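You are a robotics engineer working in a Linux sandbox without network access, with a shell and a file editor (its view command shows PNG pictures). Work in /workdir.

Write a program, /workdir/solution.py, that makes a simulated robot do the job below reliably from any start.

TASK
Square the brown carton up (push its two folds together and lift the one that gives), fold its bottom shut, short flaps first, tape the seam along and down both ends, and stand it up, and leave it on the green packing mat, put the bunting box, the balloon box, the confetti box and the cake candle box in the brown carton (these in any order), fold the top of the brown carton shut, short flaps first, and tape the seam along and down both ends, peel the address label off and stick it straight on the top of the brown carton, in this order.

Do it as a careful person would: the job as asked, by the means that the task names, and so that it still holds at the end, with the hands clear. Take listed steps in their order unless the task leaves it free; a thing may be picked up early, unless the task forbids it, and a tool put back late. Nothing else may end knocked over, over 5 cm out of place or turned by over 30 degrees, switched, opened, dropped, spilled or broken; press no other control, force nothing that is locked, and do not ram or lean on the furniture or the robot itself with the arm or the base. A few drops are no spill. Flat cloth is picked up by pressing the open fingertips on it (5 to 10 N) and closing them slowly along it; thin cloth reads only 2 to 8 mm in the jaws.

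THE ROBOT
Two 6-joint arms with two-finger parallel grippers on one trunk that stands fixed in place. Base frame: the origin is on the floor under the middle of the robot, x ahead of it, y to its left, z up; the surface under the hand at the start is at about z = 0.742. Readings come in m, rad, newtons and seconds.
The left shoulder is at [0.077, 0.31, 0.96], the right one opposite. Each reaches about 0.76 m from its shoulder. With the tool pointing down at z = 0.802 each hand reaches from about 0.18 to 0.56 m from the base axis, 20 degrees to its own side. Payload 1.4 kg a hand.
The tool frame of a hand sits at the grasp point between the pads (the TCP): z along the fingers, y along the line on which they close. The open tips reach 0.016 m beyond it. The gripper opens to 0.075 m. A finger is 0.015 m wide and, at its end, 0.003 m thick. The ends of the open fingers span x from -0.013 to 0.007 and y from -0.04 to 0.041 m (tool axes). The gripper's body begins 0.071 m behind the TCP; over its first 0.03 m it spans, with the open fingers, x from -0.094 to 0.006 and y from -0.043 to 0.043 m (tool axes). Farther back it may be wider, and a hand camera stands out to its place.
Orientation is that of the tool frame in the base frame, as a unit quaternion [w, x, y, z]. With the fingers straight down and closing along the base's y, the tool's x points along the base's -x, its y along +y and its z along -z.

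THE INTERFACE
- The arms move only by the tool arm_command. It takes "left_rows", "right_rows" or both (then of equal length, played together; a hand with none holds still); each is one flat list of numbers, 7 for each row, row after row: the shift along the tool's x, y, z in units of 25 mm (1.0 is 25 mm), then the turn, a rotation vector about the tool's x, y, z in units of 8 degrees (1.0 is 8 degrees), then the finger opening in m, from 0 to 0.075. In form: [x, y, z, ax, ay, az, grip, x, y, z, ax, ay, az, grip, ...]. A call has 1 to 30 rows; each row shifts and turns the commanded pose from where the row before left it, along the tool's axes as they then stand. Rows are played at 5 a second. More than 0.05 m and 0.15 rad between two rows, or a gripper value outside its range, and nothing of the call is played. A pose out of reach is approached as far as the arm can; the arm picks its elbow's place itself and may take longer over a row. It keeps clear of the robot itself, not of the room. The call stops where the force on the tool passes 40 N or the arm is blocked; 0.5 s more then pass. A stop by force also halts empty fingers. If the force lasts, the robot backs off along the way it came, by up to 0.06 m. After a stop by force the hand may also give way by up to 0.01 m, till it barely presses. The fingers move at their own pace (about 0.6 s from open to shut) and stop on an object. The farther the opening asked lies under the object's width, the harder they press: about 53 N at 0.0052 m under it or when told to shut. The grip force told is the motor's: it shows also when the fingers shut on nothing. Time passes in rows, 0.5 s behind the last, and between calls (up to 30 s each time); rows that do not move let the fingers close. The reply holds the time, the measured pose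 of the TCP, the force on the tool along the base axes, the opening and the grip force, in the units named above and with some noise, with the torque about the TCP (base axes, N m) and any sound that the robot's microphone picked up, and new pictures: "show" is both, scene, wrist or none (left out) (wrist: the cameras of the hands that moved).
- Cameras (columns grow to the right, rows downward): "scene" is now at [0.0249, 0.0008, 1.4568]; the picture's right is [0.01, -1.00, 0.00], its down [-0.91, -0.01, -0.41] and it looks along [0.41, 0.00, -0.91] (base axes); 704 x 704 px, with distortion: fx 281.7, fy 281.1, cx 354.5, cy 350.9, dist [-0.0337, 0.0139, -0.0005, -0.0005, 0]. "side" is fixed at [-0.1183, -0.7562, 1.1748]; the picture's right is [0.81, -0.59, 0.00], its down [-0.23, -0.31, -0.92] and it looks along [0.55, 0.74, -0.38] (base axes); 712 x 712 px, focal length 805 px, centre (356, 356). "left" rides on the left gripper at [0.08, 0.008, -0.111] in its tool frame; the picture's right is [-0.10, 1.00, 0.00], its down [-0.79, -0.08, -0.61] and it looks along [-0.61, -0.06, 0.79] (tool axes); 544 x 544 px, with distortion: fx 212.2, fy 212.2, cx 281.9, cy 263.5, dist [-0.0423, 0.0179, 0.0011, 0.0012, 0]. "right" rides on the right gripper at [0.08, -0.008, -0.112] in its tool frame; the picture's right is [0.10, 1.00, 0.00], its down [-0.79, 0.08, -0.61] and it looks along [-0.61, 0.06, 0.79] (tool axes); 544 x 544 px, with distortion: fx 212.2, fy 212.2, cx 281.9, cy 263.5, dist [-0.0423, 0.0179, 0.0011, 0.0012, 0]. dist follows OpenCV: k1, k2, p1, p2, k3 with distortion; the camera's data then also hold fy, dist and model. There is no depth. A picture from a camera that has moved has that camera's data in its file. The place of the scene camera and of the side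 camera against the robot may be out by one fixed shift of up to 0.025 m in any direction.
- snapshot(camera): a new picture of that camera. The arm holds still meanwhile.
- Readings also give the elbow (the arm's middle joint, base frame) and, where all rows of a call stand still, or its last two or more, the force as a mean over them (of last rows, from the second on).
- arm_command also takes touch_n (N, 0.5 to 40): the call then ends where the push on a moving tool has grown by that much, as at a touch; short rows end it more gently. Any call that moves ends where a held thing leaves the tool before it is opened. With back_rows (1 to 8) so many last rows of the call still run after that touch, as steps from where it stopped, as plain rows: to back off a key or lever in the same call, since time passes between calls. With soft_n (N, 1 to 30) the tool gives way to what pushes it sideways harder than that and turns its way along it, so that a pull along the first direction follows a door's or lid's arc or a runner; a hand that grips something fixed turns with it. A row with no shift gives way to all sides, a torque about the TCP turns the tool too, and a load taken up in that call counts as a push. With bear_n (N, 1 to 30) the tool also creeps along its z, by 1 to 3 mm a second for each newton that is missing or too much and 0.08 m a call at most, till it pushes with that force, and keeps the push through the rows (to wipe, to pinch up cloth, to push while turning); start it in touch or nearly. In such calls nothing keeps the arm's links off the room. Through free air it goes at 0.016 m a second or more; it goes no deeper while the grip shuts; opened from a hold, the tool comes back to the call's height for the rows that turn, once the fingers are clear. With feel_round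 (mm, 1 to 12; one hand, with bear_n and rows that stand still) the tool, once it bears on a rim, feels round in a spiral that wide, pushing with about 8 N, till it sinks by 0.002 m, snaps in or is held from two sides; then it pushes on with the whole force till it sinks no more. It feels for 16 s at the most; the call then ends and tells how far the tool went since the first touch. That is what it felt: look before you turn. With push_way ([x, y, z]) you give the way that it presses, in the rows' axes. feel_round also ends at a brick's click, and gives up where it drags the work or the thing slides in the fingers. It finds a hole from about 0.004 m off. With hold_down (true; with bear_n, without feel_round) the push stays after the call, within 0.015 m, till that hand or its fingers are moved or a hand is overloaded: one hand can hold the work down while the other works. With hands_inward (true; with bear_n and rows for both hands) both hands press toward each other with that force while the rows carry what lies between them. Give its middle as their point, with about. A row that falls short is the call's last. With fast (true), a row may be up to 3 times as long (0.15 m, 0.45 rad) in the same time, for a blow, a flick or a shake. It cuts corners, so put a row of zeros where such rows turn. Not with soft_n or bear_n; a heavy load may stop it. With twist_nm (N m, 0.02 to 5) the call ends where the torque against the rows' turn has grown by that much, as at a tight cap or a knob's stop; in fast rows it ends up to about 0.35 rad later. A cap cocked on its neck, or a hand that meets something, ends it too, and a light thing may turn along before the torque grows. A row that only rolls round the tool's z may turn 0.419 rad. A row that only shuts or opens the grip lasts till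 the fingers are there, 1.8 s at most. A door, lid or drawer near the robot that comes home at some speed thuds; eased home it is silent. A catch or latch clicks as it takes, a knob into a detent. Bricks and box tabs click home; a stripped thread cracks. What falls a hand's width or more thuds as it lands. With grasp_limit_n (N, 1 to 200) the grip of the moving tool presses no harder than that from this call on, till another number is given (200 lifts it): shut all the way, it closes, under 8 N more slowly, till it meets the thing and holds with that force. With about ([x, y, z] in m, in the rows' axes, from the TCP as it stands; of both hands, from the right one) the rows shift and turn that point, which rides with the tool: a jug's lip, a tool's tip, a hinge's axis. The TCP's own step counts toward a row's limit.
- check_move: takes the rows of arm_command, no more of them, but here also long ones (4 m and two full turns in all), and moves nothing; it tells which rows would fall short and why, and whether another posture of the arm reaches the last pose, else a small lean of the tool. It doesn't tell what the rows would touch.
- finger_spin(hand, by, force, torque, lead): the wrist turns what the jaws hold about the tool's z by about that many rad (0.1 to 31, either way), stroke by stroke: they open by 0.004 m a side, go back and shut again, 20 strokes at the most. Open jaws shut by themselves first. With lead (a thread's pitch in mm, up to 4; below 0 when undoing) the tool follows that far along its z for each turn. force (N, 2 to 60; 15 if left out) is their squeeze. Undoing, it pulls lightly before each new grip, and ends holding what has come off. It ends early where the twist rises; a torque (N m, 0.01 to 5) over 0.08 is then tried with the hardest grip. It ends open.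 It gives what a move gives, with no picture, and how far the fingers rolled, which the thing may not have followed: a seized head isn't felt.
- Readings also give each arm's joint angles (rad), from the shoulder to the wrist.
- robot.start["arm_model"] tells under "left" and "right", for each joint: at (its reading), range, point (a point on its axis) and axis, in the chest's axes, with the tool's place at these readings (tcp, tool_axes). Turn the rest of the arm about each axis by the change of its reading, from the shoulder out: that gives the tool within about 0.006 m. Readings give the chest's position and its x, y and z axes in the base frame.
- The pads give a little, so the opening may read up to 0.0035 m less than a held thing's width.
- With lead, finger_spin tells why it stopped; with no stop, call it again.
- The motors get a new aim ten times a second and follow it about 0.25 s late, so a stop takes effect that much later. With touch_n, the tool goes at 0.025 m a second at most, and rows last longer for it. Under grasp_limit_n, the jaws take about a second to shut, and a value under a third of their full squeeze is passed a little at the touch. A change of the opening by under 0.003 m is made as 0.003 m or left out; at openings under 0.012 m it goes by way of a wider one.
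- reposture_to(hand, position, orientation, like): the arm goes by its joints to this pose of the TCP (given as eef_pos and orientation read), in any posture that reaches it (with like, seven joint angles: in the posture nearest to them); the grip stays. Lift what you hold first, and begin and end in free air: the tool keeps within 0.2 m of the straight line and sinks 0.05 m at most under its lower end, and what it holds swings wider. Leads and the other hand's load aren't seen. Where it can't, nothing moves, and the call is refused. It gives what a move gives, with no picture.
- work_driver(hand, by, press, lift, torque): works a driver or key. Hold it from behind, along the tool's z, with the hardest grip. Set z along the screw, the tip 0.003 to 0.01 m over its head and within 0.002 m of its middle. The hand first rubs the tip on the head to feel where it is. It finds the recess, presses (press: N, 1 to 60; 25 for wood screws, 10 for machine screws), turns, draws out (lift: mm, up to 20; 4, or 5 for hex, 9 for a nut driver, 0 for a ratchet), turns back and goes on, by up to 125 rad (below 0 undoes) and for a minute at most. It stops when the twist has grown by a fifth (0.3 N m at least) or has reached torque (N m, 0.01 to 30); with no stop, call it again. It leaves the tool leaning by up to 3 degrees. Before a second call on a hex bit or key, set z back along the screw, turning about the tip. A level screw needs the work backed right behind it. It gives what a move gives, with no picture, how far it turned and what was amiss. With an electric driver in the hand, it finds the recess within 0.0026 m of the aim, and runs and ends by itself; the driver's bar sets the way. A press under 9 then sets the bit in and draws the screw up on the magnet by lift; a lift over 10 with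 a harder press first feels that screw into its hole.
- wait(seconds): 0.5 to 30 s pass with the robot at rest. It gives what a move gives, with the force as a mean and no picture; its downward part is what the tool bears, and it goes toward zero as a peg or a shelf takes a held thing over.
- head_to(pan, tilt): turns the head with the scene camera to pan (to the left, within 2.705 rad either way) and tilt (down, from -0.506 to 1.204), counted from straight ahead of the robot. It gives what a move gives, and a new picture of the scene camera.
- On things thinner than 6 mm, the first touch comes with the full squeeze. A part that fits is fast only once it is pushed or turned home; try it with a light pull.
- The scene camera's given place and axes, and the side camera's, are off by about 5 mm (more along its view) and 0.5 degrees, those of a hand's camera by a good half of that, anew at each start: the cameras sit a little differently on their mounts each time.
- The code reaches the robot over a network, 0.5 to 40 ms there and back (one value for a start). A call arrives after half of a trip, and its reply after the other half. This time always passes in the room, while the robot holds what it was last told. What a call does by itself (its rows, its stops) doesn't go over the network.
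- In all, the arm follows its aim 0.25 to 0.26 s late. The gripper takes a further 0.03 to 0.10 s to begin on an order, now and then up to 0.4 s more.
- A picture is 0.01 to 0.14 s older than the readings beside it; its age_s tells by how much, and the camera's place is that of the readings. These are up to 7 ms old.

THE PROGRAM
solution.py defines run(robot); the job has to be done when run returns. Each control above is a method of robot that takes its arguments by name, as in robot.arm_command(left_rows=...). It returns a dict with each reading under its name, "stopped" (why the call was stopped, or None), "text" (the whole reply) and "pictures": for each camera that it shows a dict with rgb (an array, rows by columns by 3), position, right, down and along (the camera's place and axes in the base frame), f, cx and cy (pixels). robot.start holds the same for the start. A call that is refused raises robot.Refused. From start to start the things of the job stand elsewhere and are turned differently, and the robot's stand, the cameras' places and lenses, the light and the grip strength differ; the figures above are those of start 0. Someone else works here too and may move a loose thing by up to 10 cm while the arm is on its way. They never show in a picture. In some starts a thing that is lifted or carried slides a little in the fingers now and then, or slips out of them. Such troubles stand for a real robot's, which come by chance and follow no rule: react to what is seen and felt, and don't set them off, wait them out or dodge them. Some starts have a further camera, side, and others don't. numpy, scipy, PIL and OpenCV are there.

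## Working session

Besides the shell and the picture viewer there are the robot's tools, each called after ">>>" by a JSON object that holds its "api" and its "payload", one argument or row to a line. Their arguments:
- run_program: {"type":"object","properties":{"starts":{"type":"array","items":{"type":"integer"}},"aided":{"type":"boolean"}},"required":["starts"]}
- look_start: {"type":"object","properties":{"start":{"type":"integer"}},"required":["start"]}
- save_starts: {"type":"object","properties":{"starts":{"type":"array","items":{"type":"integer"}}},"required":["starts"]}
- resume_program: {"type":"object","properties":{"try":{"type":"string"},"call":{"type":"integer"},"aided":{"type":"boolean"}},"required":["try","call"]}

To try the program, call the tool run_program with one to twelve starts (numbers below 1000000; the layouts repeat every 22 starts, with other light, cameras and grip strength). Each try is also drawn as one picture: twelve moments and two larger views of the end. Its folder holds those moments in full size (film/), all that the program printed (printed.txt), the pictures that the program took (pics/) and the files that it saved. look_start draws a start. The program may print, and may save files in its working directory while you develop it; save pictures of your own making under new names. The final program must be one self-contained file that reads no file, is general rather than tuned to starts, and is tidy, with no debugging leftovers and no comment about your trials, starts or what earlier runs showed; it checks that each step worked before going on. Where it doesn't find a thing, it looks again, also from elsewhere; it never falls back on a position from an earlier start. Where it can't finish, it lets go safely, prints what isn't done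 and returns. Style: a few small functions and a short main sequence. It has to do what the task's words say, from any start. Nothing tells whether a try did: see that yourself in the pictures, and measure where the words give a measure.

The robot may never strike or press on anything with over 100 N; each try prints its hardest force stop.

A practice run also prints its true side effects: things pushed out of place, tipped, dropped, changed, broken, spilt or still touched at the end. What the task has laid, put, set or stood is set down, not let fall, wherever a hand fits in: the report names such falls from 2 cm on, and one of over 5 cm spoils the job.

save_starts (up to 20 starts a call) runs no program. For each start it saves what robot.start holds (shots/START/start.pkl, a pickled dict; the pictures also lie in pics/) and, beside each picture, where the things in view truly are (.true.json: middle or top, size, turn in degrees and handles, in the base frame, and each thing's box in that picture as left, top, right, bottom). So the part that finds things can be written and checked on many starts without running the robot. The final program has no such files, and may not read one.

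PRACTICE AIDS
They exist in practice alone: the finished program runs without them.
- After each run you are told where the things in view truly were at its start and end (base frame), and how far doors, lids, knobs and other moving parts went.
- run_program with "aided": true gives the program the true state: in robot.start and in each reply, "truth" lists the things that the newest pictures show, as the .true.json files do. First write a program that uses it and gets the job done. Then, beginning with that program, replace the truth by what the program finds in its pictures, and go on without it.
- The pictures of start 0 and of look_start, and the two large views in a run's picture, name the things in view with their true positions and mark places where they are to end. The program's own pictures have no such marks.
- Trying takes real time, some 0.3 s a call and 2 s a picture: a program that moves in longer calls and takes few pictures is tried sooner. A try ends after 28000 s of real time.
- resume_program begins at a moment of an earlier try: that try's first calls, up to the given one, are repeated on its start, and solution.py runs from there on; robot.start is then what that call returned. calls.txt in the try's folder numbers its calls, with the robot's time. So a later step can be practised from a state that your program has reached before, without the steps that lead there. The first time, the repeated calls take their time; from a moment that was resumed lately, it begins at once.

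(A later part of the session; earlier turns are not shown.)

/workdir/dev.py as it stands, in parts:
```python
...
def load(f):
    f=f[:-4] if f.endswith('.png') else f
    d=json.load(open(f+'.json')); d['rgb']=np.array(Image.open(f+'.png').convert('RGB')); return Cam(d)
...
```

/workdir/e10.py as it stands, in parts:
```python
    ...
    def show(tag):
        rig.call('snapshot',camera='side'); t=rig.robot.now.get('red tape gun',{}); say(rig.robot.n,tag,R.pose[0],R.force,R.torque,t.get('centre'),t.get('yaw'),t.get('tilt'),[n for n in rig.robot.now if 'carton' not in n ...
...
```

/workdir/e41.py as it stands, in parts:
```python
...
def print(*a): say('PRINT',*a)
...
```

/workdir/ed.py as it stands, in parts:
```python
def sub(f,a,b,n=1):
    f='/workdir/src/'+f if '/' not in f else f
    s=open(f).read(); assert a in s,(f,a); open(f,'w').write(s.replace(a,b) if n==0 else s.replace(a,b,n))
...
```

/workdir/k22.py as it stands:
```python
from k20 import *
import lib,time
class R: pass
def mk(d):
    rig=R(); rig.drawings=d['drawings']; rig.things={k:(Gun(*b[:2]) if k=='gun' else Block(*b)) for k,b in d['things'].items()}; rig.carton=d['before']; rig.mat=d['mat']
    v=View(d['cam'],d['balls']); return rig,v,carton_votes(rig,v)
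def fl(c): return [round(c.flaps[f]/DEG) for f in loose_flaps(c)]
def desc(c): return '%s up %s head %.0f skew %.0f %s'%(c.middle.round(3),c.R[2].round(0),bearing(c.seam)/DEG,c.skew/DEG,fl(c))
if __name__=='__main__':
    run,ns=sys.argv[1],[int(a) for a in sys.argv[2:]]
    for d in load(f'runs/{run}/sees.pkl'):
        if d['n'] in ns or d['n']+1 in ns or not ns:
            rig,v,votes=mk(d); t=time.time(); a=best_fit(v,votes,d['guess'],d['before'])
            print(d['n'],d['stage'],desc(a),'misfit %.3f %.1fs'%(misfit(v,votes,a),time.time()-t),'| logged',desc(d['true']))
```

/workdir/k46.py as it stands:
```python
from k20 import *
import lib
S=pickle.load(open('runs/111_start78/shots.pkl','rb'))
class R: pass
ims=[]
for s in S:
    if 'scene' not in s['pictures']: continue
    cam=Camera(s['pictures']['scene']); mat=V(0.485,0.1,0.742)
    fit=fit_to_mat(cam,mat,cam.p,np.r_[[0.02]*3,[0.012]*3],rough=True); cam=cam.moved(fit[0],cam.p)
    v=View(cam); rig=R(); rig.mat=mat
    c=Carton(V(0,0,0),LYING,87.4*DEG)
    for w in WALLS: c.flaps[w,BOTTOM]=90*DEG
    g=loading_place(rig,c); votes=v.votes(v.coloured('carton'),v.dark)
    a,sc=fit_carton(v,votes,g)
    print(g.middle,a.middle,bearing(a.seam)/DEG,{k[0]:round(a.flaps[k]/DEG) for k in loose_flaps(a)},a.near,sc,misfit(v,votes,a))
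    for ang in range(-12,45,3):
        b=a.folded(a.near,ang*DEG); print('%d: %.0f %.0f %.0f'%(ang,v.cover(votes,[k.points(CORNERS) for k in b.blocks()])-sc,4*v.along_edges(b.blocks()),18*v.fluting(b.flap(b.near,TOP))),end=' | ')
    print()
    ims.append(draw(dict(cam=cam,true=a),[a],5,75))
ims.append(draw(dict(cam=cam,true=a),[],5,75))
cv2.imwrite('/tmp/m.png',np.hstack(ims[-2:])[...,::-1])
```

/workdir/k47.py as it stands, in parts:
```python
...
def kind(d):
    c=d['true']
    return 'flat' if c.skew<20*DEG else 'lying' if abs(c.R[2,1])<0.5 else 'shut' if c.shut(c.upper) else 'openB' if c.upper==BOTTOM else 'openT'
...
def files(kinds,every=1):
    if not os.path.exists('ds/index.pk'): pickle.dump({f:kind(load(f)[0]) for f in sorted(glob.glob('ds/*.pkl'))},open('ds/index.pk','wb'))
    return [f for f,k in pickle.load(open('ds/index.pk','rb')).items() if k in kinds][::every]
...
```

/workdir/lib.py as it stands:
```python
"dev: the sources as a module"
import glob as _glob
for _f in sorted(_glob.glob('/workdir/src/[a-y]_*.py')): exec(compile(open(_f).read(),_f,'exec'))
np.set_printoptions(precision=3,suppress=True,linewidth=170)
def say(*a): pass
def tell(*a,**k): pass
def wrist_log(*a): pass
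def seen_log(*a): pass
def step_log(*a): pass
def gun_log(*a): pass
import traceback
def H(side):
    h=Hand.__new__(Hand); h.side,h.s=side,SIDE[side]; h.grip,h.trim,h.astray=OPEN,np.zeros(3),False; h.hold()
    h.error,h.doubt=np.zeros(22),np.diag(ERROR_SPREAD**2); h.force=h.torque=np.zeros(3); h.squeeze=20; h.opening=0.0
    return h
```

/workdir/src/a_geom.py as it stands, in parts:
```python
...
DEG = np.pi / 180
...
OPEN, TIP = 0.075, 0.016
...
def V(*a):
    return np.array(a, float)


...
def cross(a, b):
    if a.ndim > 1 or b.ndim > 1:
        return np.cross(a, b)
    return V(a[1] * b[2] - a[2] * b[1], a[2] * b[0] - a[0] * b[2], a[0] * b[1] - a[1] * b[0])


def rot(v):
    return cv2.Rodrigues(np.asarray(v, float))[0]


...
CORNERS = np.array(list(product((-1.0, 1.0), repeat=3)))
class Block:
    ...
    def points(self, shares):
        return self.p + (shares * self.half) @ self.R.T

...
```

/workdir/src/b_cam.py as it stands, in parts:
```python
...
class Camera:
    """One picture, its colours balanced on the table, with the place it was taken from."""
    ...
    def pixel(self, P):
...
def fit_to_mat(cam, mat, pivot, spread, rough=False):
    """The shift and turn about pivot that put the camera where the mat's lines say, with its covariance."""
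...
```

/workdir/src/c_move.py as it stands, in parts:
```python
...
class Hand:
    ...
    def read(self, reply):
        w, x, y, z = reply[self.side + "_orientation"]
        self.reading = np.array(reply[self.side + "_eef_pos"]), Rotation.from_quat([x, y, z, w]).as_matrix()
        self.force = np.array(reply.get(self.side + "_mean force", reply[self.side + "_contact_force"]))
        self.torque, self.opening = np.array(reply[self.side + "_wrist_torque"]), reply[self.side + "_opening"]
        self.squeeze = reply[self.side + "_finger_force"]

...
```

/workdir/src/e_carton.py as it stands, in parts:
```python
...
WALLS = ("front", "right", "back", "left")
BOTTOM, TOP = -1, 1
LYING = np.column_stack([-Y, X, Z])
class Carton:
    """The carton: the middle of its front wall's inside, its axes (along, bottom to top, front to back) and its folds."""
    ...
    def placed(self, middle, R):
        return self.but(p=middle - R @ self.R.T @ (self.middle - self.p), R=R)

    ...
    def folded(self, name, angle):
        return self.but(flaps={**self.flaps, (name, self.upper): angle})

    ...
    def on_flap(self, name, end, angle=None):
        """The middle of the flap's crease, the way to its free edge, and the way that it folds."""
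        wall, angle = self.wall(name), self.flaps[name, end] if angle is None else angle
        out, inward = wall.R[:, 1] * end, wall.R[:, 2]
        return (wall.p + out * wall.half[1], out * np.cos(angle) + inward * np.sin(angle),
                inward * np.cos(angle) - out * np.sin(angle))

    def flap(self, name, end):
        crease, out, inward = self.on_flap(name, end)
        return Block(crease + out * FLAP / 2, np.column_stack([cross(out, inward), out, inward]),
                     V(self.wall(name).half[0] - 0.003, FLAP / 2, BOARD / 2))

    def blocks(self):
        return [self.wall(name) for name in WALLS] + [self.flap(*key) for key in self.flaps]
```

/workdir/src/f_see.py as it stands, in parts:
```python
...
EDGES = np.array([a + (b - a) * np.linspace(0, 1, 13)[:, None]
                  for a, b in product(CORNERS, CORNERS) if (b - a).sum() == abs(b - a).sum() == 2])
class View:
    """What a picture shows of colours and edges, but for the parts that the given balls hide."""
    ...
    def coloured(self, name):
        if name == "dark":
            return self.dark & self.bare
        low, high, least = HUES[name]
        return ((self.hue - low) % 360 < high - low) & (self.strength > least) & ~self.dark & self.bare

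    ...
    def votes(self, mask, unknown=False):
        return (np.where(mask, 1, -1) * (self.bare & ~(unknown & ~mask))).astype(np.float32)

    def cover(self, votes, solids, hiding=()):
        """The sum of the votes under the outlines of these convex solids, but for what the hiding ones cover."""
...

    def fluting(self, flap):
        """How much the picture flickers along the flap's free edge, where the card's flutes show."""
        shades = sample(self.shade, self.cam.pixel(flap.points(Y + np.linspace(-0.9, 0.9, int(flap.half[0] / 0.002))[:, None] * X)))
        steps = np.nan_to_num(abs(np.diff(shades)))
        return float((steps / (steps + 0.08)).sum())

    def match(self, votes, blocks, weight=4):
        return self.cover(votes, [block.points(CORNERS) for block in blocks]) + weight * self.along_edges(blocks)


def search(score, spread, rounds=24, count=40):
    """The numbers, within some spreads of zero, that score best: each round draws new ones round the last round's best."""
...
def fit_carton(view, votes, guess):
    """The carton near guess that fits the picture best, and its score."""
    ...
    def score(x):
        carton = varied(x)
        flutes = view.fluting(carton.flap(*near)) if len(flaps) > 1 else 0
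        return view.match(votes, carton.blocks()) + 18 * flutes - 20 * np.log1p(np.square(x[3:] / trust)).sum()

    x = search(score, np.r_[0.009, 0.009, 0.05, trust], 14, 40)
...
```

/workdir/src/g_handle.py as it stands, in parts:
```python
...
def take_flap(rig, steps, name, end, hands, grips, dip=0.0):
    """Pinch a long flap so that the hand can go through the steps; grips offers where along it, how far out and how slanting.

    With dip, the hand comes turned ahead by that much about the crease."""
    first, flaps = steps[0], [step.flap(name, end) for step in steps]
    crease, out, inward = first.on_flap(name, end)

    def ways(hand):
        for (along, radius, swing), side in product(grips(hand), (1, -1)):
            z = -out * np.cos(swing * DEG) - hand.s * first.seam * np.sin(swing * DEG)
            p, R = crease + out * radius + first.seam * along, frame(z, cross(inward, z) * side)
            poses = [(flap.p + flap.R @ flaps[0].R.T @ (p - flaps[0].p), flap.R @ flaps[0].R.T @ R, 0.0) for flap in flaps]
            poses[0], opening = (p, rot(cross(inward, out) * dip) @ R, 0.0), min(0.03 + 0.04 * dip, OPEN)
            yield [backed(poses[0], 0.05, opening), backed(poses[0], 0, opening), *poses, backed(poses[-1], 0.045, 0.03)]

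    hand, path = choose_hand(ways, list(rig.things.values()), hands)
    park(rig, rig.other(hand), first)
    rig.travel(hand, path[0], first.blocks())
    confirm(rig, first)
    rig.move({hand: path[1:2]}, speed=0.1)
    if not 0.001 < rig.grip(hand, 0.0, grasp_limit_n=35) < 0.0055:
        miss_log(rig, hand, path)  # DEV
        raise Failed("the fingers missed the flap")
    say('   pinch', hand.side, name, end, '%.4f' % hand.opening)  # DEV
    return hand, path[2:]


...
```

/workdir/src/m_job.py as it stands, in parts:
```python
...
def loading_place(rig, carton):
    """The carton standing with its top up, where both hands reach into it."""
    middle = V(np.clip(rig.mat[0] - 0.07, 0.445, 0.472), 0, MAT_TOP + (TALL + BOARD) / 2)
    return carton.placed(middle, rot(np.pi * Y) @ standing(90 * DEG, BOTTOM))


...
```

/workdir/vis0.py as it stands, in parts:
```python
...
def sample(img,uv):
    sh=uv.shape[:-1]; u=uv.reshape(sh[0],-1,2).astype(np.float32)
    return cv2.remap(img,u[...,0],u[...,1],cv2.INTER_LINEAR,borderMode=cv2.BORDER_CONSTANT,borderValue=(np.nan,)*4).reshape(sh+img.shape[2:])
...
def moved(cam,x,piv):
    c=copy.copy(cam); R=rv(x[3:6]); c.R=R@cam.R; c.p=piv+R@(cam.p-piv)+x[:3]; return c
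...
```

View /tmp/m.png

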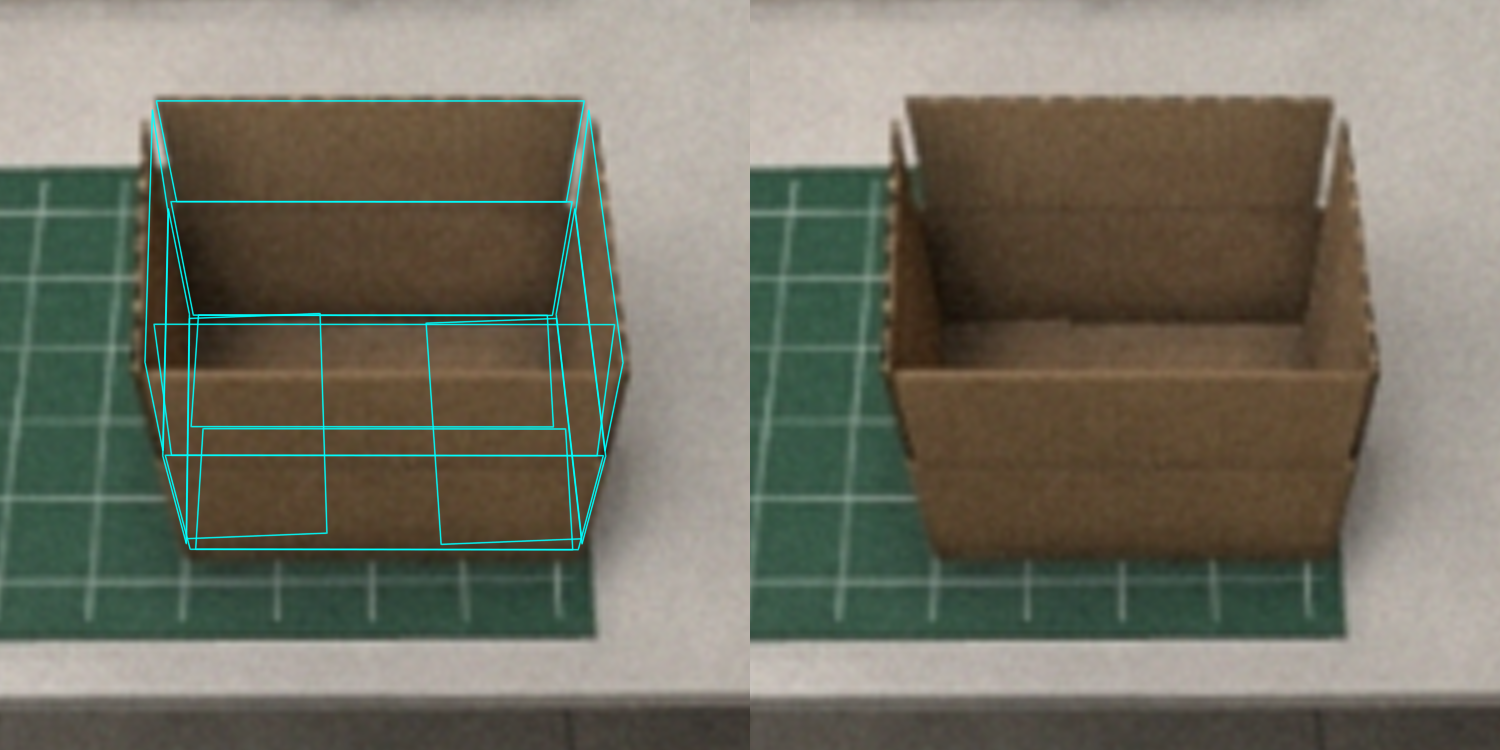

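```bash
cd /workdir && cat > k48.py <<'E'
"dev: near flap profiles for several scores"
from k47 import *
ANG=np.arange(-40,91,2)
def segs(self,blocks,grow=0.0):
    P = np.concatenate([block.points(EDGES[block.half[abs(EDGES[:, 0] - EDGES[:, 1]).argmax(1)] > 0.005]) for block in blocks])
    uv, rays = self.cam.pixel(P), ((P[:, 1:] + P[:, :-1]) / 2 - self.cam.p).reshape(-1, 3)
    seen = np.ones(len(rays), bool)
    for block in blocks:
        d, eye = block.R.T @ rays.T + 1e-9, ((self.cam.p - block.p) @ block.R)[:, None]
        for g,lim in ((0,0.999),(grow,0.96))[:1+(grow>0)]:
            middle, half = -eye / d, (block.half[:, None]+g) / abs(d)
            enter = (middle - half).max(0)
            seen &= (enter > (middle + half).min(0)) | (enter > lim)
    return uv,seen
def E(self,blocks,grow):
    uv,seen=segs(self,blocks,grow)
    values = np.nan_to_num(sample(self.edges, (uv[:, 1:] + uv[:, :-1]) / 2)) * np.linalg.norm(np.diff(uv, axis=1), axis=2)
    return float(values.ravel() @ seen)
def F(self,flap,shift,lin=False):
    uv=self.cam.pixel(flap.points(Y + np.linspace(-0.9, 0.9, int(flap.half[0] / 0.002))[:, None] * X))
    shades = sample(self.shade, uv+(0,shift))
    steps = np.nan_to_num(abs(np.diff(shades)))
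    return float((steps / (steps + 0.08)).sum())
def profile(v,votes,c):
    out=[]
    for a in ANG:
        b=c.folded(c.near,a*DEG); B=b.blocks(); f=b.flap(b.near,b.upper)
        out.append([v.cover(votes,[k.points(CORNERS) for k in B]),E(v,B,0),E(v,B,0.004),E(v,B,0.007),F(v,f,0),F(v,f,-3),F(v,f,3)])
    return np.array(out)
def job(f):
    d=load(f)[0]; rig,v,votes=mk(d); c=d['true']
    c=fit_carton(v,votes,c)[0] if 0 else c
    def score(x):
        k=c.placed(c.middle+V(x[0],x[1],0),c.R); return v.match(votes,k.blocks())
    x=search(score,(0.002,0.002),5,15); k=c.placed(c.middle+V(x[0],x[1],0),c.R)
    return dict(f=f,run=d['run'],n=d['n'],stage=d['stage'],kind=kind(d),true=c.flaps[c.near,c.upper]/DEG,guess=d['guess'].flaps[c.near,c.upper]/DEG,P=profile(v,votes,k),c=vars(k))
if __name__=='__main__':
    with Pool(2) as p: res=p.map(job,files(('openB','openT')),4)
    S=pickle.load(open('runs/111_start78/shots.pkl','rb'))
    for s in S:
        if 'scene' not in s['pictures']: continue
        cam=Camera(s['pictures']['scene']); mat=V(0.485,0.1,0.742)
        fit=fit_to_mat(cam,mat,cam.p,np.r_[[0.02]*3,[0.012]*3],rough=True); cam=cam.moved(fit[0],cam.p)
        v=View(cam); rig=R(); rig.mat=mat
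        c=Carton(V(0,0,0),LYING,87.4*DEG)
        for w in WALLS: c.flaps[w,BOTTOM]=90*DEG
        g=loading_place(rig,c); votes=v.votes(v.coloured('carton'),v.dark)
        a,sc=fit_carton(v,votes,g)
        res.append(dict(f='78',run='78',n=0,stage='',kind='openT',true=-3,guess=0,P=profile(v,votes,a)))
    pickle.dump(res,open('ds/prof.pk','wb'))
E
time python3 k48.py
cat > k49.py <<'E'
import pickle,numpy as np,sys
ANG=np.arange(-40,91,2); res=pickle.load(open('ds/prof.pk','rb'))
def margins(w):
    out=[]
    for r in res:
        s=r['P']@w; d=abs(ANG-r['true']); out.append((s[d<=5].max()-s[d>=11].max(),ANG[d>=11][s[d>=11].argmax()]))
    return np.array(out)
W={'now':(1,4,0,0,18,0,0),'g4':(1,0,4,0,18,0,0),'g7':(1,0,0,4,18,0,0),'now F-':(1,4,0,0,18,-9,-9),'g4 F-':(1,0,4,0,18,-9,-9),'g7 F-':(1,0,0,4,18,-9,-9),'g4 noF':(1,0,4,0,0,0,0),'g7 noF':(1,0,0,4,0,0,0),'g7 F/2':(1,0,0,4,9,-4.5,-4.5),'g7 F.7':(1,0,0,4,12,-6,-6)}
if __name__=='__main__':
  for k,w in W.items():
    m=margins(np.array(w))[:,0]; print('%-8s'%k,'neg',(m[:-4]<0).sum(),'<30',(m[:-4]<30).sum(),np.percentile(m[:-4],(0,1,5,25,50)).round(),m[-4:].round())
E
python3 k49.py
```

```text
now      neg 0 <30 0 [135. 161. 213. 314. 424.] [-184. -185. -199. -185.]
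g4       neg 0 <30 0 [104. 148. 198. 293. 399.] [-120. -124. -132. -118.]
g7       neg 0 <30 0 [ 55.  75. 165. 262. 370.] [-125. -128. -138. -124.]
now F-   neg 0 <30 0 [133. 194. 244. 386. 506.] [-119. -123. -143. -134.]
g4 F-    neg 0 <30 0 [133. 196. 241. 366. 469.] [-55. -63. -76. -67.]
g7 F-    neg 0 <30 0 [ 81. 143. 216. 334. 439.] [-60. -67. -82. -80.]
g4 noF   neg 1 <30 4 [-23.  35.  64. 135. 225.] [-46. -41. -32. -32.]
g7 noF   neg 15 <30 35 [-56. -44.  19. 100. 205.] [-59. -56. -54. -54.]
g7 F/2   neg 0 <30 2 [ 15.  52. 136. 227. 304.] [-59. -61. -68. -67.]
g7 F.7   neg 0 <30 0 [ 37.  92. 168. 262. 344.] [-59. -63. -72. -71.]
real	1m54.771s
user	3m32.514s
sys	0m2.208s
```

```bash
cd /workdir && python3 - <<'E'
s=open('k48.py').read()
s=s.replace("def profile(v,votes,c):","""def G(self,flap,k,mode):
    uv=self.cam.pixel(flap.points(Y + np.linspace(-0.9, 0.9, int(flap.half[0] / 0.002))[:, None] * X))
    a,b,c = (np.nan_to_num(sample(self.shade, uv+(0,s))).mean() for s in (-k,0,k))
    r=b-max(a,c) if mode==0 else b-(a+c)/2-abs(a-c)/4
    return 100*r/(abs(r)+0.08)
def profile(v,votes,c):""").replace("F(v,f,-3),F(v,f,3)])","F(v,f,-3),F(v,f,3),G(v,f,2,0),G(v,f,3,0),G(v,f,2,1),G(v,f,3,1)])").replace("np.arange(-40,91,2)","np.arange(-40,91,1.5)")
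open('k48.py','w').write(s)
E
time python3 k48.py
python3 - <<'E'
import os; os.chdir('/workdir')
import k49,numpy as np
k49.ANG=np.arange(-40,91,1.5)
np.set_printoptions(precision=0,suppress=True,linewidth=200)
for r in (k49.res[-1],k49.res[300],k49.res[301]):
    print(r['run'],r['n'],r['true']); P=r['P']-0; P[:,0]-=P[:,0].mean(); print(np.c_[k49.ANG,P][16:46].T)
for base in ((1,4,0,0,18,0,0),(1,4,0,0,18,-9,-9),(1,0,4,0,18,-9,-9)):
  for j in range(4):
    for g in (1,2,3):
        w=np.r_[base,np.eye(4)[j]*g]; m=k49.margins(w)[:,0]; print(base,j,g,np.percentile(m[:-4],(0,1,5,25,50)).round(),m[-4:].round())
E
```

```text
78 0 -3
[[-16. -14. -13. -12. -10.  -8.  -7.  -6.  -4.  -2.  -1.   0.   2.   4.   5.   6.   8.  10.  11.  12.  14.  16.  17.  18.  20.  22.  23.  24.  26.  28.]
 [ -4.  -2.  -1.   1.   2.   3.   3.   3.   3.   3.   3.   3.   3.   3.   3.   3.   3.   3.   3.   3.   3.   3.   3.   3.   3.   3.   3.   3.   3.   3.]
 [336. 334. 334. 334. 342. 357. 377. 391. 384. 391. 382. 389. 377. 371. 361. 358. 355. 355. 353. 359. 370. 385. 402. 415. 416. 410. 390. 372. 357. 348.]
 [299. 298. 294. 293. 296. 312. 333. 350. 347. 360. 354. 360. 348. 341. 333. 329. 326. 325. 323. 328. 333. 343. 357. 370. 371. 371. 356. 341. 329. 321.]
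 [238. 248. 243. 244. 251. 265. 286. 300. 295. 302. 303. 315. 301. 293. 283. 282. 278. 269. 264. 268. 280. 296. 311. 325. 327. 326. 312. 297. 285. 278.]
 [  5.   5.   4.   5.   6.   6.   6.   6.   6.   5.   8.  11.  12.  12.  12.  12.  12.  11.  11.  11.  11.  11.  12.  13.  14.  14.  14.  13.  13.  12.]
 [  5.   6.   6.   7.   6.   5.   7.  10.  12.  13.  12.  12.  12.  11.  11.  11.  11.  12.  13.  13.  14.  14.  13.  12.  12.  13.  13.  13.  12.  11.]
 [  6.   6.   6.   6.   5.   4.   4.   5.   6.   6.   6.   6.   6.   6.   8.  10.  12.  12.  12.  12.  12.  12.  11.  11.  11.  11.  11.  11.  12.  12.]
 [-14. -14.  -9.  -9. -33. -58. -64. -50.  48.  65.  -3. -61. -68. -58. -37. -24. -20. -18. -14. -11. -14. -27. -41. -60. -70. -75. -78. -75. -71. -61.]
 [-18. -16. -18. -37. -61. -69. -59.  17.  66.  70.  51. -40. -67. -72. -64. -51. -32. -27. -23. -20. -21. -31. -42. -61. -71. -77. -81. -80. -80. -77.]
 [-10.  -9.  -4.  -3. -25. -50. -56. -33.  53.  67.  28. -49. -60. -49. -28. -16. -13. -11.  -1.  13.  26.  29.  25. -27. -54. -66. -73. -70. -67. -58.]
 [-12. -10. -11. -27. -53. -61. -50.  29.  66.  71.  55. -21. -59. -65. -56. -42. -21.  -9.  16.  32.  42.  41.  31. -30. -58. -70. -76. -77. -77. -74.]]
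103_start22 248 -0.6995065757398548
[[-16. -14. -13. -12. -10.  -8.  -7.  -6.  -4.  -2.  -1.   0.   2.   4.   5.   6.   8.  10.  11.  12.  14.  16.  17.  18.  20.  22.  23.  24.  26.  28.]
 [ 29.  40.  55.  71.  87. 105. 123. 143. 163. 179. 180. 173. 163. 150. 140. 128. 117. 108.  96.  85.  75.  64.  54.  43.  33.  24.  15.   8.  -1.  -7.]
 [459. 465. 470. 475. 477. 480. 481. 498. 510. 542. 565. 577. 553. 523. 489. 475. 469. 467. 445. 442. 436. 432. 429. 426. 424. 420. 416. 412. 410. 406.]
 [411. 421. 425. 429. 432. 432. 431. 446. 457. 486. 507. 517. 498. 471. 428. 412. 405. 402. 399. 398. 392. 386. 382. 377. 373. 370. 369. 368. 366. 362.]
 [404. 408. 413. 415. 415. 422. 415. 427. 440. 472. 497. 499. 478. 448. 413. 400. 395. 389. 383. 380. 375. 370. 368. 365. 361. 356. 351. 346. 343. 341.]
 [  7.   6.   5.   5.   5.   6.   4.   5.   9.  23.  28.  23.  14.  12.  11.  11.  11.  11.  11.  11.  11.  10.  10.  10.  10.  10.  10.  10.  10.  10.]
 [  6.   6.   5.   6.   6.   9.  22.  26.  22.  14.  11.  11.  11.  11.  12.  11.  11.  10.  10.  10.  10.  10.  10.  10.  10.  10.  10.  10.  10.  10.]
 [  6.   7.   7.   5.   5.   6.   5.   4.   5.   5.   5.   8.  21.  27.  26.  18.  13.  11.  11.  11.  11.  11.  11.  11.  10.  10.   9.  10.  10.  10.]
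 [ -2.  -2.  -5.  -5.  -8. -13. -16. -28. -60. -72. -52.  45.  38. -38. -45.  -8.  16.  13.  -6. -19. -22. -20. -15. -12. -11. -10.  -9.  -9. -10. -10.]
 [  5.  -3.  -5.  -7. -15. -20. -32. -62. -74. -69. -36.  44.  33.  -6. -35. -43. -11.  10.  -9. -22. -26. -23. -19. -16. -15. -14. -13. -14. -14. -13.]
 [  0.   0.  -3.  -5.  -6.  -9. -10. -20. -52. -65. -31.  55.  45. -32. -39.  -6.  17.  14.  -4. -18. -21. -16.  -8.  -3.  -3.  -3.  -3.  -4.  -6.  -6.]
 [  6.  -1.  -4.  -7. -12. -15. -24. -54. -68. -60.  -4.  56.  49.  17. -30. -35.  -3.  12.  -5. -19. -24. -21. -15.  -9.  -5.  -4.  -4.  -6.  -7.  -6.]]
103_start22 271 35.2046452254759
[[-16. -14. -13. -12. -10.  -8.  -7.  -6.  -4.  -2.  -1.   0.   2.   4.   5.   6.   8.  10.  11.  12.  14.  16.  17.  18.  20.  22.  23.  24.  26.  28.]
 [-78. -78. -80. -80. -80. -80. -78. -76. -72. -68. -64. -57. -51. -45. -36. -25. -13.  -1.  12.  24.  35.  46.  57.  67.  76.  86.  94. 103. 113. 122.]
 [423. 420. 420. 419. 420. 421. 421. 421. 421. 421. 423. 425. 425. 425. 428. 429. 431. 432. 443. 444. 444. 447. 450. 452. 454. 457. 458. 460. 470. 482.]
 [388. 386. 388. 387. 387. 387. 389. 389. 389. 388. 390. 393. 394. 399. 402. 401. 404. 407. 409. 410. 410. 411. 412. 413. 415. 417. 418. 421. 431. 443.]
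 [388. 384. 385. 385. 386. 386. 386. 386. 387. 388. 390. 397. 396. 397. 399. 399. 403. 404. 406. 404. 403. 404. 406. 408. 410. 412. 411. 413. 419. 429.]
 [  6.   6.   6.   5.   5.   6.   5.   5.   6.   6.   6.   7.   6.   6.   6.   6.   6.   6.   6.   5.   5.   5.   5.   4.   4.   5.   5.   5.   5.   6.]
 [  6.   5.   6.   7.   7.   6.   6.   6.   6.   6.   5.   6.   6.   6.   6.   6.   5.   5.   5.   5.   6.   6.   5.   6.   8.  11.  13.  13.  12.  10.]
 [  7.   7.   6.   5.   5.   5.   5.   5.   6.   7.   6.   6.   5.   5.   6.   6.   5.   5.   6.   5.   5.   5.   4.   4.   5.   5.   5.   4.   3.   4.]
 [ -2.   1.   1.  -2.  -2.   0.   1.  -0.  -1.  -2.  -2.  -0.  -1.  -4.  -4.   0.   4.   1.  -5.  -7.  -7.  -7.  -9. -13. -14.  -7.  12.  14.  14.   6.]
 [ -1.   2.   2.  -0.  -2.  -1.   0.   1.  -1.  -2.  -2.  -2.  -3.  -4.  -2.   1.   1.  -5.  -8. -10. -12. -14. -17. -15.   1.  11.  13.  16.  16.  11.]
 [  9.   4.   1.  -1.  -1.   0.   1.   1.  -0.  -1.  -1.   1.  -1.  -4.  -4.   1.   4.   1.  -3.  -6.  -5.  -4.  -6.  -9. -10.  -3.  12.  21.  27.  27.]
 [ 17.  12.   4.   0.  -1.  -0.   1.   1.   0.  -1.  -0.  -1.  -3.  -4.  -2.   2.   2.  -3.  -6.  -8.  -8. -10. -12. -10.   3.  16.  25.  33.  36.  35.]]
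(1, 4, 0, 0, 18, 0, 0) 0 1 [151. 180. 226. 348. 480.] [-102. -110. -112. -112.]
(1, 4, 0, 0, 18, 0, 0) 0 2 [ 88. 168. 223. 366. 513.] [29. 18. 17. 23.]
(1, 4, 0, 0, 18, 0, 0) 0 3 [102. 149. 224. 380. 562.] [159. 140. 140. 149.]
(1, 4, 0, 0, 18, 0, 0) 1 1 [160. 188. 238. 359. 482.] [ -92. -101. -104. -105.]
(1, 4, 0, 0, 18, 0, 0) 1 2 [160. 176. 248. 396. 517.] [49. 35. 33. 36.]
(1, 4, 0, 0, 18, 0, 0) 1 3 [107. 154. 236. 410. 574.] [189. 165. 164. 168.]
(1, 4, 0, 0, 18, 0, 0) 2 1 [159. 186. 230. 341. 469.] [-113. -132. -135. -132.]
(1, 4, 0, 0, 18, 0, 0) 2 2 [138. 176. 229. 357. 501.] [-56. -98. -91. -82.]
(1, 4, 0, 0, 18, 0, 0) 2 3 [ 99. 145. 210. 373. 511.] [ -9. -63. -53. -40.]
(1, 4, 0, 0, 18, 0, 0) 3 1 [160. 200. 238. 343. 470.] [-102. -130. -128. -126.]
(1, 4, 0, 0, 18, 0, 0) 3 2 [135. 185. 251. 363. 507.] [-54. -94. -90. -85.]
(1, 4, 0, 0, 18, 0, 0) 3 3 [102. 154. 223. 380. 527.] [ -6. -57. -52. -45.]
(1, 4, 0, 0, 18, -9, -9) 0 1 [147. 198. 253. 425. 570.] [-49. -58. -58. -66.]
(1, 4, 0, 0, 18, -9, -9) 0 2 [154. 202. 249. 441. 606.] [81. 71. 72. 66.]
(1, 4, 0, 0, 18, -9, -9) 0 3 [114. 176. 236. 430. 652.] [212. 194. 195. 191.]
(1, 4, 0, 0, 18, -9, -9) 1 1 [148. 204. 260. 439. 572.] [-39. -49. -51. -60.]
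(1, 4, 0, 0, 18, -9, -9) 1 2 [154. 207. 266. 477. 621.] [101.  88.  88.  79.]
(1, 4, 0, 0, 18, -9, -9) 1 3 [111. 180. 256. 490. 663.] [242. 220. 219. 210.]
(1, 4, 0, 0, 18, -9, -9) 2 1 [149. 204. 252. 416. 557.] [-60. -79. -79. -90.]
(1, 4, 0, 0, 18, -9, -9) 2 2 [133. 193. 253. 428. 581.] [ 15. -43. -28. -23.]
(1, 4, 0, 0, 18, -9, -9) 2 3 [ 93. 159. 220. 437. 605.] [62. -8. 10. 18.]
(1, 4, 0, 0, 18, -9, -9) 3 1 [149. 210. 261. 427. 553.] [-50. -75. -71. -82.]
(1, 4, 0, 0, 18, -9, -9) 3 2 [116. 190. 248. 444. 584.] [ 17. -39. -27. -26.]
(1, 4, 0, 0, 18, -9, -9) 3 3 [ 84. 159. 220. 464. 598.] [65. -2. 11. 14.]
(1, 0, 4, 0, 18, -9, -9) 0 1 [141. 198. 248. 407. 527.] [ 7. -0. -1. -9.]
(1, 0, 4, 0, 18, -9, -9) 0 2 [149. 186. 240. 420. 575.] [138. 130. 131. 124.]
(1, 0, 4, 0, 18, -9, -9) 0 3 [ 93. 150. 232. 397. 617.] [268. 253. 254. 249.]
(1, 0, 4, 0, 18, -9, -9) 1 1 [143. 205. 258. 420. 529.] [17.  8.  6. -3.]
(1, 0, 4, 0, 18, -9, -9) 1 2 [146. 200. 260. 450. 582.] [158. 147. 147. 137.]
(1, 0, 4, 0, 18, -9, -9) 1 3 [ 95. 154. 244. 461. 626.] [298. 278. 278. 269.]
(1, 0, 4, 0, 18, -9, -9) 2 1 [144. 199. 252. 403. 525.] [ -4. -20. -21. -31.]
(1, 0, 4, 0, 18, -9, -9) 2 2 [135. 172. 246. 418. 561.] [72. 18. 29. 32.]
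(1, 0, 4, 0, 18, -9, -9) 2 3 [ 95. 136. 215. 427. 585.] [119.  53.  67.  73.]
(1, 0, 4, 0, 18, -9, -9) 3 1 [144. 195. 257. 408. 533.] [  7. -13. -13. -23.]
(1, 0, 4, 0, 18, -9, -9) 3 2 [118. 178. 249. 426. 566.] [74. 22. 30. 29.]
(1, 0, 4, 0, 18, -9, -9) 3 3 [ 86. 144. 209. 441. 592.] [122.  59.  68.  69.]
real	2m23.780s
user	4m29.575s
sys	0m2.715s
```

```bash
cd /workdir && cat ed.py && python3 - <<'E'
from ed import sub
sub('f_see.py','''    def fluting(self, flap):
        """How much the picture flickers along the flap's free edge, where the card's flutes show."""
        shades = sample(self.shade, self.cam.pixel(flap.points(Y + np.linspace(-0.9, 0.9, int(flap.half[0] / 0.002))[:, None] * X)))
        steps = np.nan_to_num(abs(np.diff(shades)))
        return float((steps / (steps + 0.08)).sum())
''','''    def cut_edge(self, flap):
        """How much the flap's free edge shows as cut card does: flickering with the flutes, and lighter than what is beside it."""
        uv = self.cam.pixel(flap.points(Y + np.linspace(-0.9, 0.9, int(flap.half[0] / 0.002))[:, None] * X))
        shades = np.nan_to_num(sample(self.shade, uv + V((0, 0), (0, -3), (0, 3))[:, None]))
        steps, light = abs(np.diff(shades)), shades.mean(1)
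        flicker, ridge = (steps / (steps + 0.08)).sum(1), light[0] - light[1:].max()
        return float(18 * (flicker[0] - flicker[1:].mean()) + 250 * ridge / (abs(ridge) + 0.08))
''')
sub('f_see.py','''        flutes = view.fluting(carton.flap(*near)) if len(flaps) > 1 else 0
        return view.match(votes, carton.blocks()) + 18 * flutes - 20 * np.log1p(np.square(x[3:] / trust)).sum()
''','''        edge = view.cut_edge(carton.flap(*near)) if len(flaps) > 1 else 0
        return view.match(votes, carton.blocks()) + edge - 20 * np.log1p(np.square(x[3:] / trust)).sum()
''')
sub('g_handle.py','''    crease, out, inward = first.on_flap(name, end)

    def ways(hand):''','''    crease, out, inward = first.on_flap(name, end)
    opening = min(0.03 + 0.04 * dip + 0.03 * (rig.troubled > 0 and out[2] > 0.75), OPEN)

    def ways(hand):''')
sub('g_handle.py','''            poses[0], opening = (p, rot(cross(inward, out) * dip) @ R, 0.0), min(0.03 + 0.04 * dip, OPEN)
''','''            poses[0] = (p, rot(cross(inward, out) * dip) @ R, 0.0)
''')
E
grep -n "^def V\|^V *=" -A3 src/a_geom.py; grep -n "def sample" -A10 src/*.py; echo 'def miss_log(*a): pass' >> lib.py
sed -i 's/18\*v.fluting(b.flap(b.near,TOP))/v.cut_edge(b.flap(b.near,TOP))/' k46.py; python3 k46.py | cut -c1-200
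(python3 k47.py ridge openB,openT 4 > /tmp/ridge.txt 2>&1 &)
sed -n 86,125p runs/108_start82/trace.txt
```

```text
def sub(f,a,b,n=1):
    f='/workdir/src/'+f if '/' not in f else f
    s=open(f).read(); assert a in s,(f,a); open(f,'w').write(s.replace(a,b) if n==0 else s.replace(a,b,n))
def between(f,a,b,new):
    "replace from the start of a up to the start of b"
    f='/workdir/src/'+f if '/' not in f else f
    s=open(f).read(); i=s.index(a); j=s.index(b,i) if b else len(s); open(f,'w').write(s[:i]+new+s[j:])
29:def V(*a):
30-    return np.array(a, float)
31-
32-
src/b_cam.py:44:def sample(image, uv):
src/b_cam.py-45-    """The image's values at these pixels; nan outside it."""
src/b_cam.py-46-    flat = uv.reshape(len(uv), -1, 2).astype(np.float32)
src/b_cam.py-47-    out = cv2.remap(image, flat[..., 0], flat[..., 1], cv2.INTER_LINEAR, borderValue=(np.nan,) * 4)
src/b_cam.py-48-    return out.reshape(uv.shape[:-1] + image.shape[2:])
src/b_cam.py-49-
src/b_cam.py-50-
src/b_cam.py-51-# ---------------------------------------------------------------- the mat as a measuring grid
src/b_cam.py-52-
src/b_cam.py-53-MAT, MAT_TOP, TABLE_TOP = V(0.16, 0.22), 0.742, 0.74
src/b_cam.py-54-
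[0.445 0.    0.794] [ 0.455 -0.006  0.794] 89.33187985976228 {'front': 2, 'right': 2, 'back': -3, 'left': 1} back 9389.689901146365 0.011011495
-12: -1677 1367 -92 | -9: -1675 1431 -162 | -6: -1674 1564 -16 | -3: -1674 1570 118 | 0: -1673 1553 -71 | 3: -1673 1468 -131 | 6: -1673 1438 -89 | 9: -1673 1437 -31 | 12: -1673 1449 -75 | 15: -1673 15
[0.445 0.    0.794] [ 0.455 -0.005  0.794] 89.74651287441621 {'front': 2, 'right': 2, 'back': -3, 'left': 2} back 9406.951193756027 0.01040591
-12: -1656 1322 -99 | -9: -1653 1403 -157 | -6: -1652 1539 -63 | -3: -1652 1542 104 | 0: -1652 1528 -45 | 3: -1652 1454 -107 | 6: -1652 1409 -109 | 9: -1652 1404 -94 | 12: -1652 1413 -83 | 15: -1652 1
[0.445 0.    0.794] [ 0.455 -0.005  0.794] 89.79705142892935 {'front': 2, 'right': 2, 'back': -2, 'left': 2} back 9365.2152056784 0.010395612
-12: -1630 1309 -77 | -9: -1628 1384 -171 | -6: -1627 1536 -84 | -3: -1626 1535 116 | 0: -1626 1514 -37 | 3: -1626 1447 -115 | 6: -1626 1405 -108 | 9: -1626 1389 -86 | 12: -1626 1401 -80 | 15: -1626 1
[0.445 0.    0.794] [ 0.455 -0.005  0.794] 89.74700072141508 {'front': 2, 'right': 2, 'back': -3, 'left': 1} back 9415.786134548403 0.011652869
-12: -1670 1342 -103 | -9: -1668 1414 -159 | -6: -1667 1555 -55 | -3: -1667 1557 111 | 0: -1667 1549 -41 | 3: -1667 1482 -110 | 6: -1667 1434 -103 | 9: -1667 1417 -79 | 12: -1667 1430 -78 | 15: -1667 
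86 0s seen_log/true_carton/tell snapshot side 
87 144s square_up/raise_flap/travel rows25 | L tip [ 462 -130  787] f [0 0 0] o 0.0006 
88 149s square_up/raise_flap/travel rows22 | R tip [ 363 -165  809] f [ 0 -1  1] o 0.0750 
89 0s raise_flap/confirm/head_view snapshot scene 
90 151s square_up/raise_flap rows6 | L tip [ 457 -127  750] f [-2  1 22] o 0.0006 | R tip [ 362 -164  786] f [1 0 1] o 0.0750 
91 152s square_up/raise_flap/settle rows2 | R tip [ 363 -164  778] f [0 0 0] o 0.0750 
92 153s square_up/raise_flap/settle rows2 | R tip [ 364 -163  779] f [ 1  0 -1] o 0.0750 
93 154s square_up/raise_flap rows4 | R tip [ 375 -166  779] f [-4  2  3] o 0.0749 
94 156s withdraw/retreat rows3 | L tip [ 463 -133  758] f [1 0 3] o 0.0154 
95 157s withdraw/retreat rows5 | L tip [ 457 -129  809] f [-1  0 -1] o 0.0155 
96 158s withdraw/retreat rows3 | R tip [ 375 -166  779] f [-4  1  4] o 0.0748 
97 160s withdraw/retreat rows6 | R tip [ 376 -166  839] f [ 1  0 -1] o 0.0750 
98 166s withdraw/park/travel rows24 | L tip [197 497 991] f [ 0 -1 -1] o 0.0155 
99 167s withdraw/park/reset reposture_to 
100 171s withdraw/park/travel rows19 | R tip [ 200 -501  972] f [0 0 0] o 0.0750 
101 172s withdraw/park/reset reposture_to 
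102 0s see/head_view snapshot scene 
103 0s seen_log/true_carton/tell snapshot side 
104 180s square_up/raise_flap/travel rows25 | L tip [ 464 -131  787] f [-2  2 -1] o 0.0000 
105 186s square_up/raise_flap/travel rows22 | R tip [ 365 -166  809] f [-1 -1  0] o 0.0750 
106 0s raise_flap/confirm/head_view snapshot scene 
107 188s square_up/raise_flap rows6 | L tip [ 458 -128  750] f [-2  2 22] o 0.0000 | R tip [ 365 -166  787] f [ 0 -1  1] o 0.0750 
108 189s square_up/raise_flap/settle rows2 | R tip [ 365 -166  779] f [0 0 2] o 0.0750 
109 190s square_up/raise_flap/settle rows2 | R tip [ 366 -163  780] f [0 0 0] o 0.0750 
110 190s square_up/raise_flap/settle rows2 | R tip [ 366 -165  779] f [0 0 1] o 0.0750 
111 192s square_up/raise_flap rows4 | R tip [ 377 -169  778] f [-21   4  18] o 0.0748 
112 193s square_up/raise_flap/settle rows2 | R tip [ 367 -164  781] f [1 0 0] o 0.0750 
113 194s square_up/raise_flap/settle rows2 | R tip [ 366 -164  781] f [-1  0  0] o 0.0750 
114 195s square_up/raise_flap/settle rows2 | R tip [ 365 -165  780] f [ 0  0 -2] o 0.0750 
115 196s square_up/raise_flap/settle rows2 | R tip [ 366 -165  781] f [ 1  0 -1] o 0.0750 
116 197s square_up/raise_flap rows4 | R tip [ 380 -169  780] f [-3 -1  1] o 0.0750 
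117 200s square_up/raise_flap rows12 | R tip [ 427 -175  846] f [-3  1 -6] o 0.0750 
118 202s square_up/raise_flap rows7 | L tip [ 463 -132  814] f [1 0 0] o 0.0000 | R tip [ 389 -168  866] f [ 1  0 -1] o 0.0750 
119 208s park/travel rows24 | L tip [201 501 973] f [0 1 0] o 0.0000 
120 212s park/travel rows19 | R tip [ 201 -499  974] f [0 1 0] o 0.0750 
121 0s see/head_view snapshot scene 
122 0s seen_log/true_carton/tell snapshot side 
123 220s shift/take_flap/travel rows20 | R tip [ 356 -186  804] f [0 0 0] o 0.0391 
124 0s take_flap/confirm/head_view snapshot scene 
125 221s square_up/shift/take_flap rows3 | R tip [ 392 -191  770] f [ 0 -1  1] o 0.0391 
```

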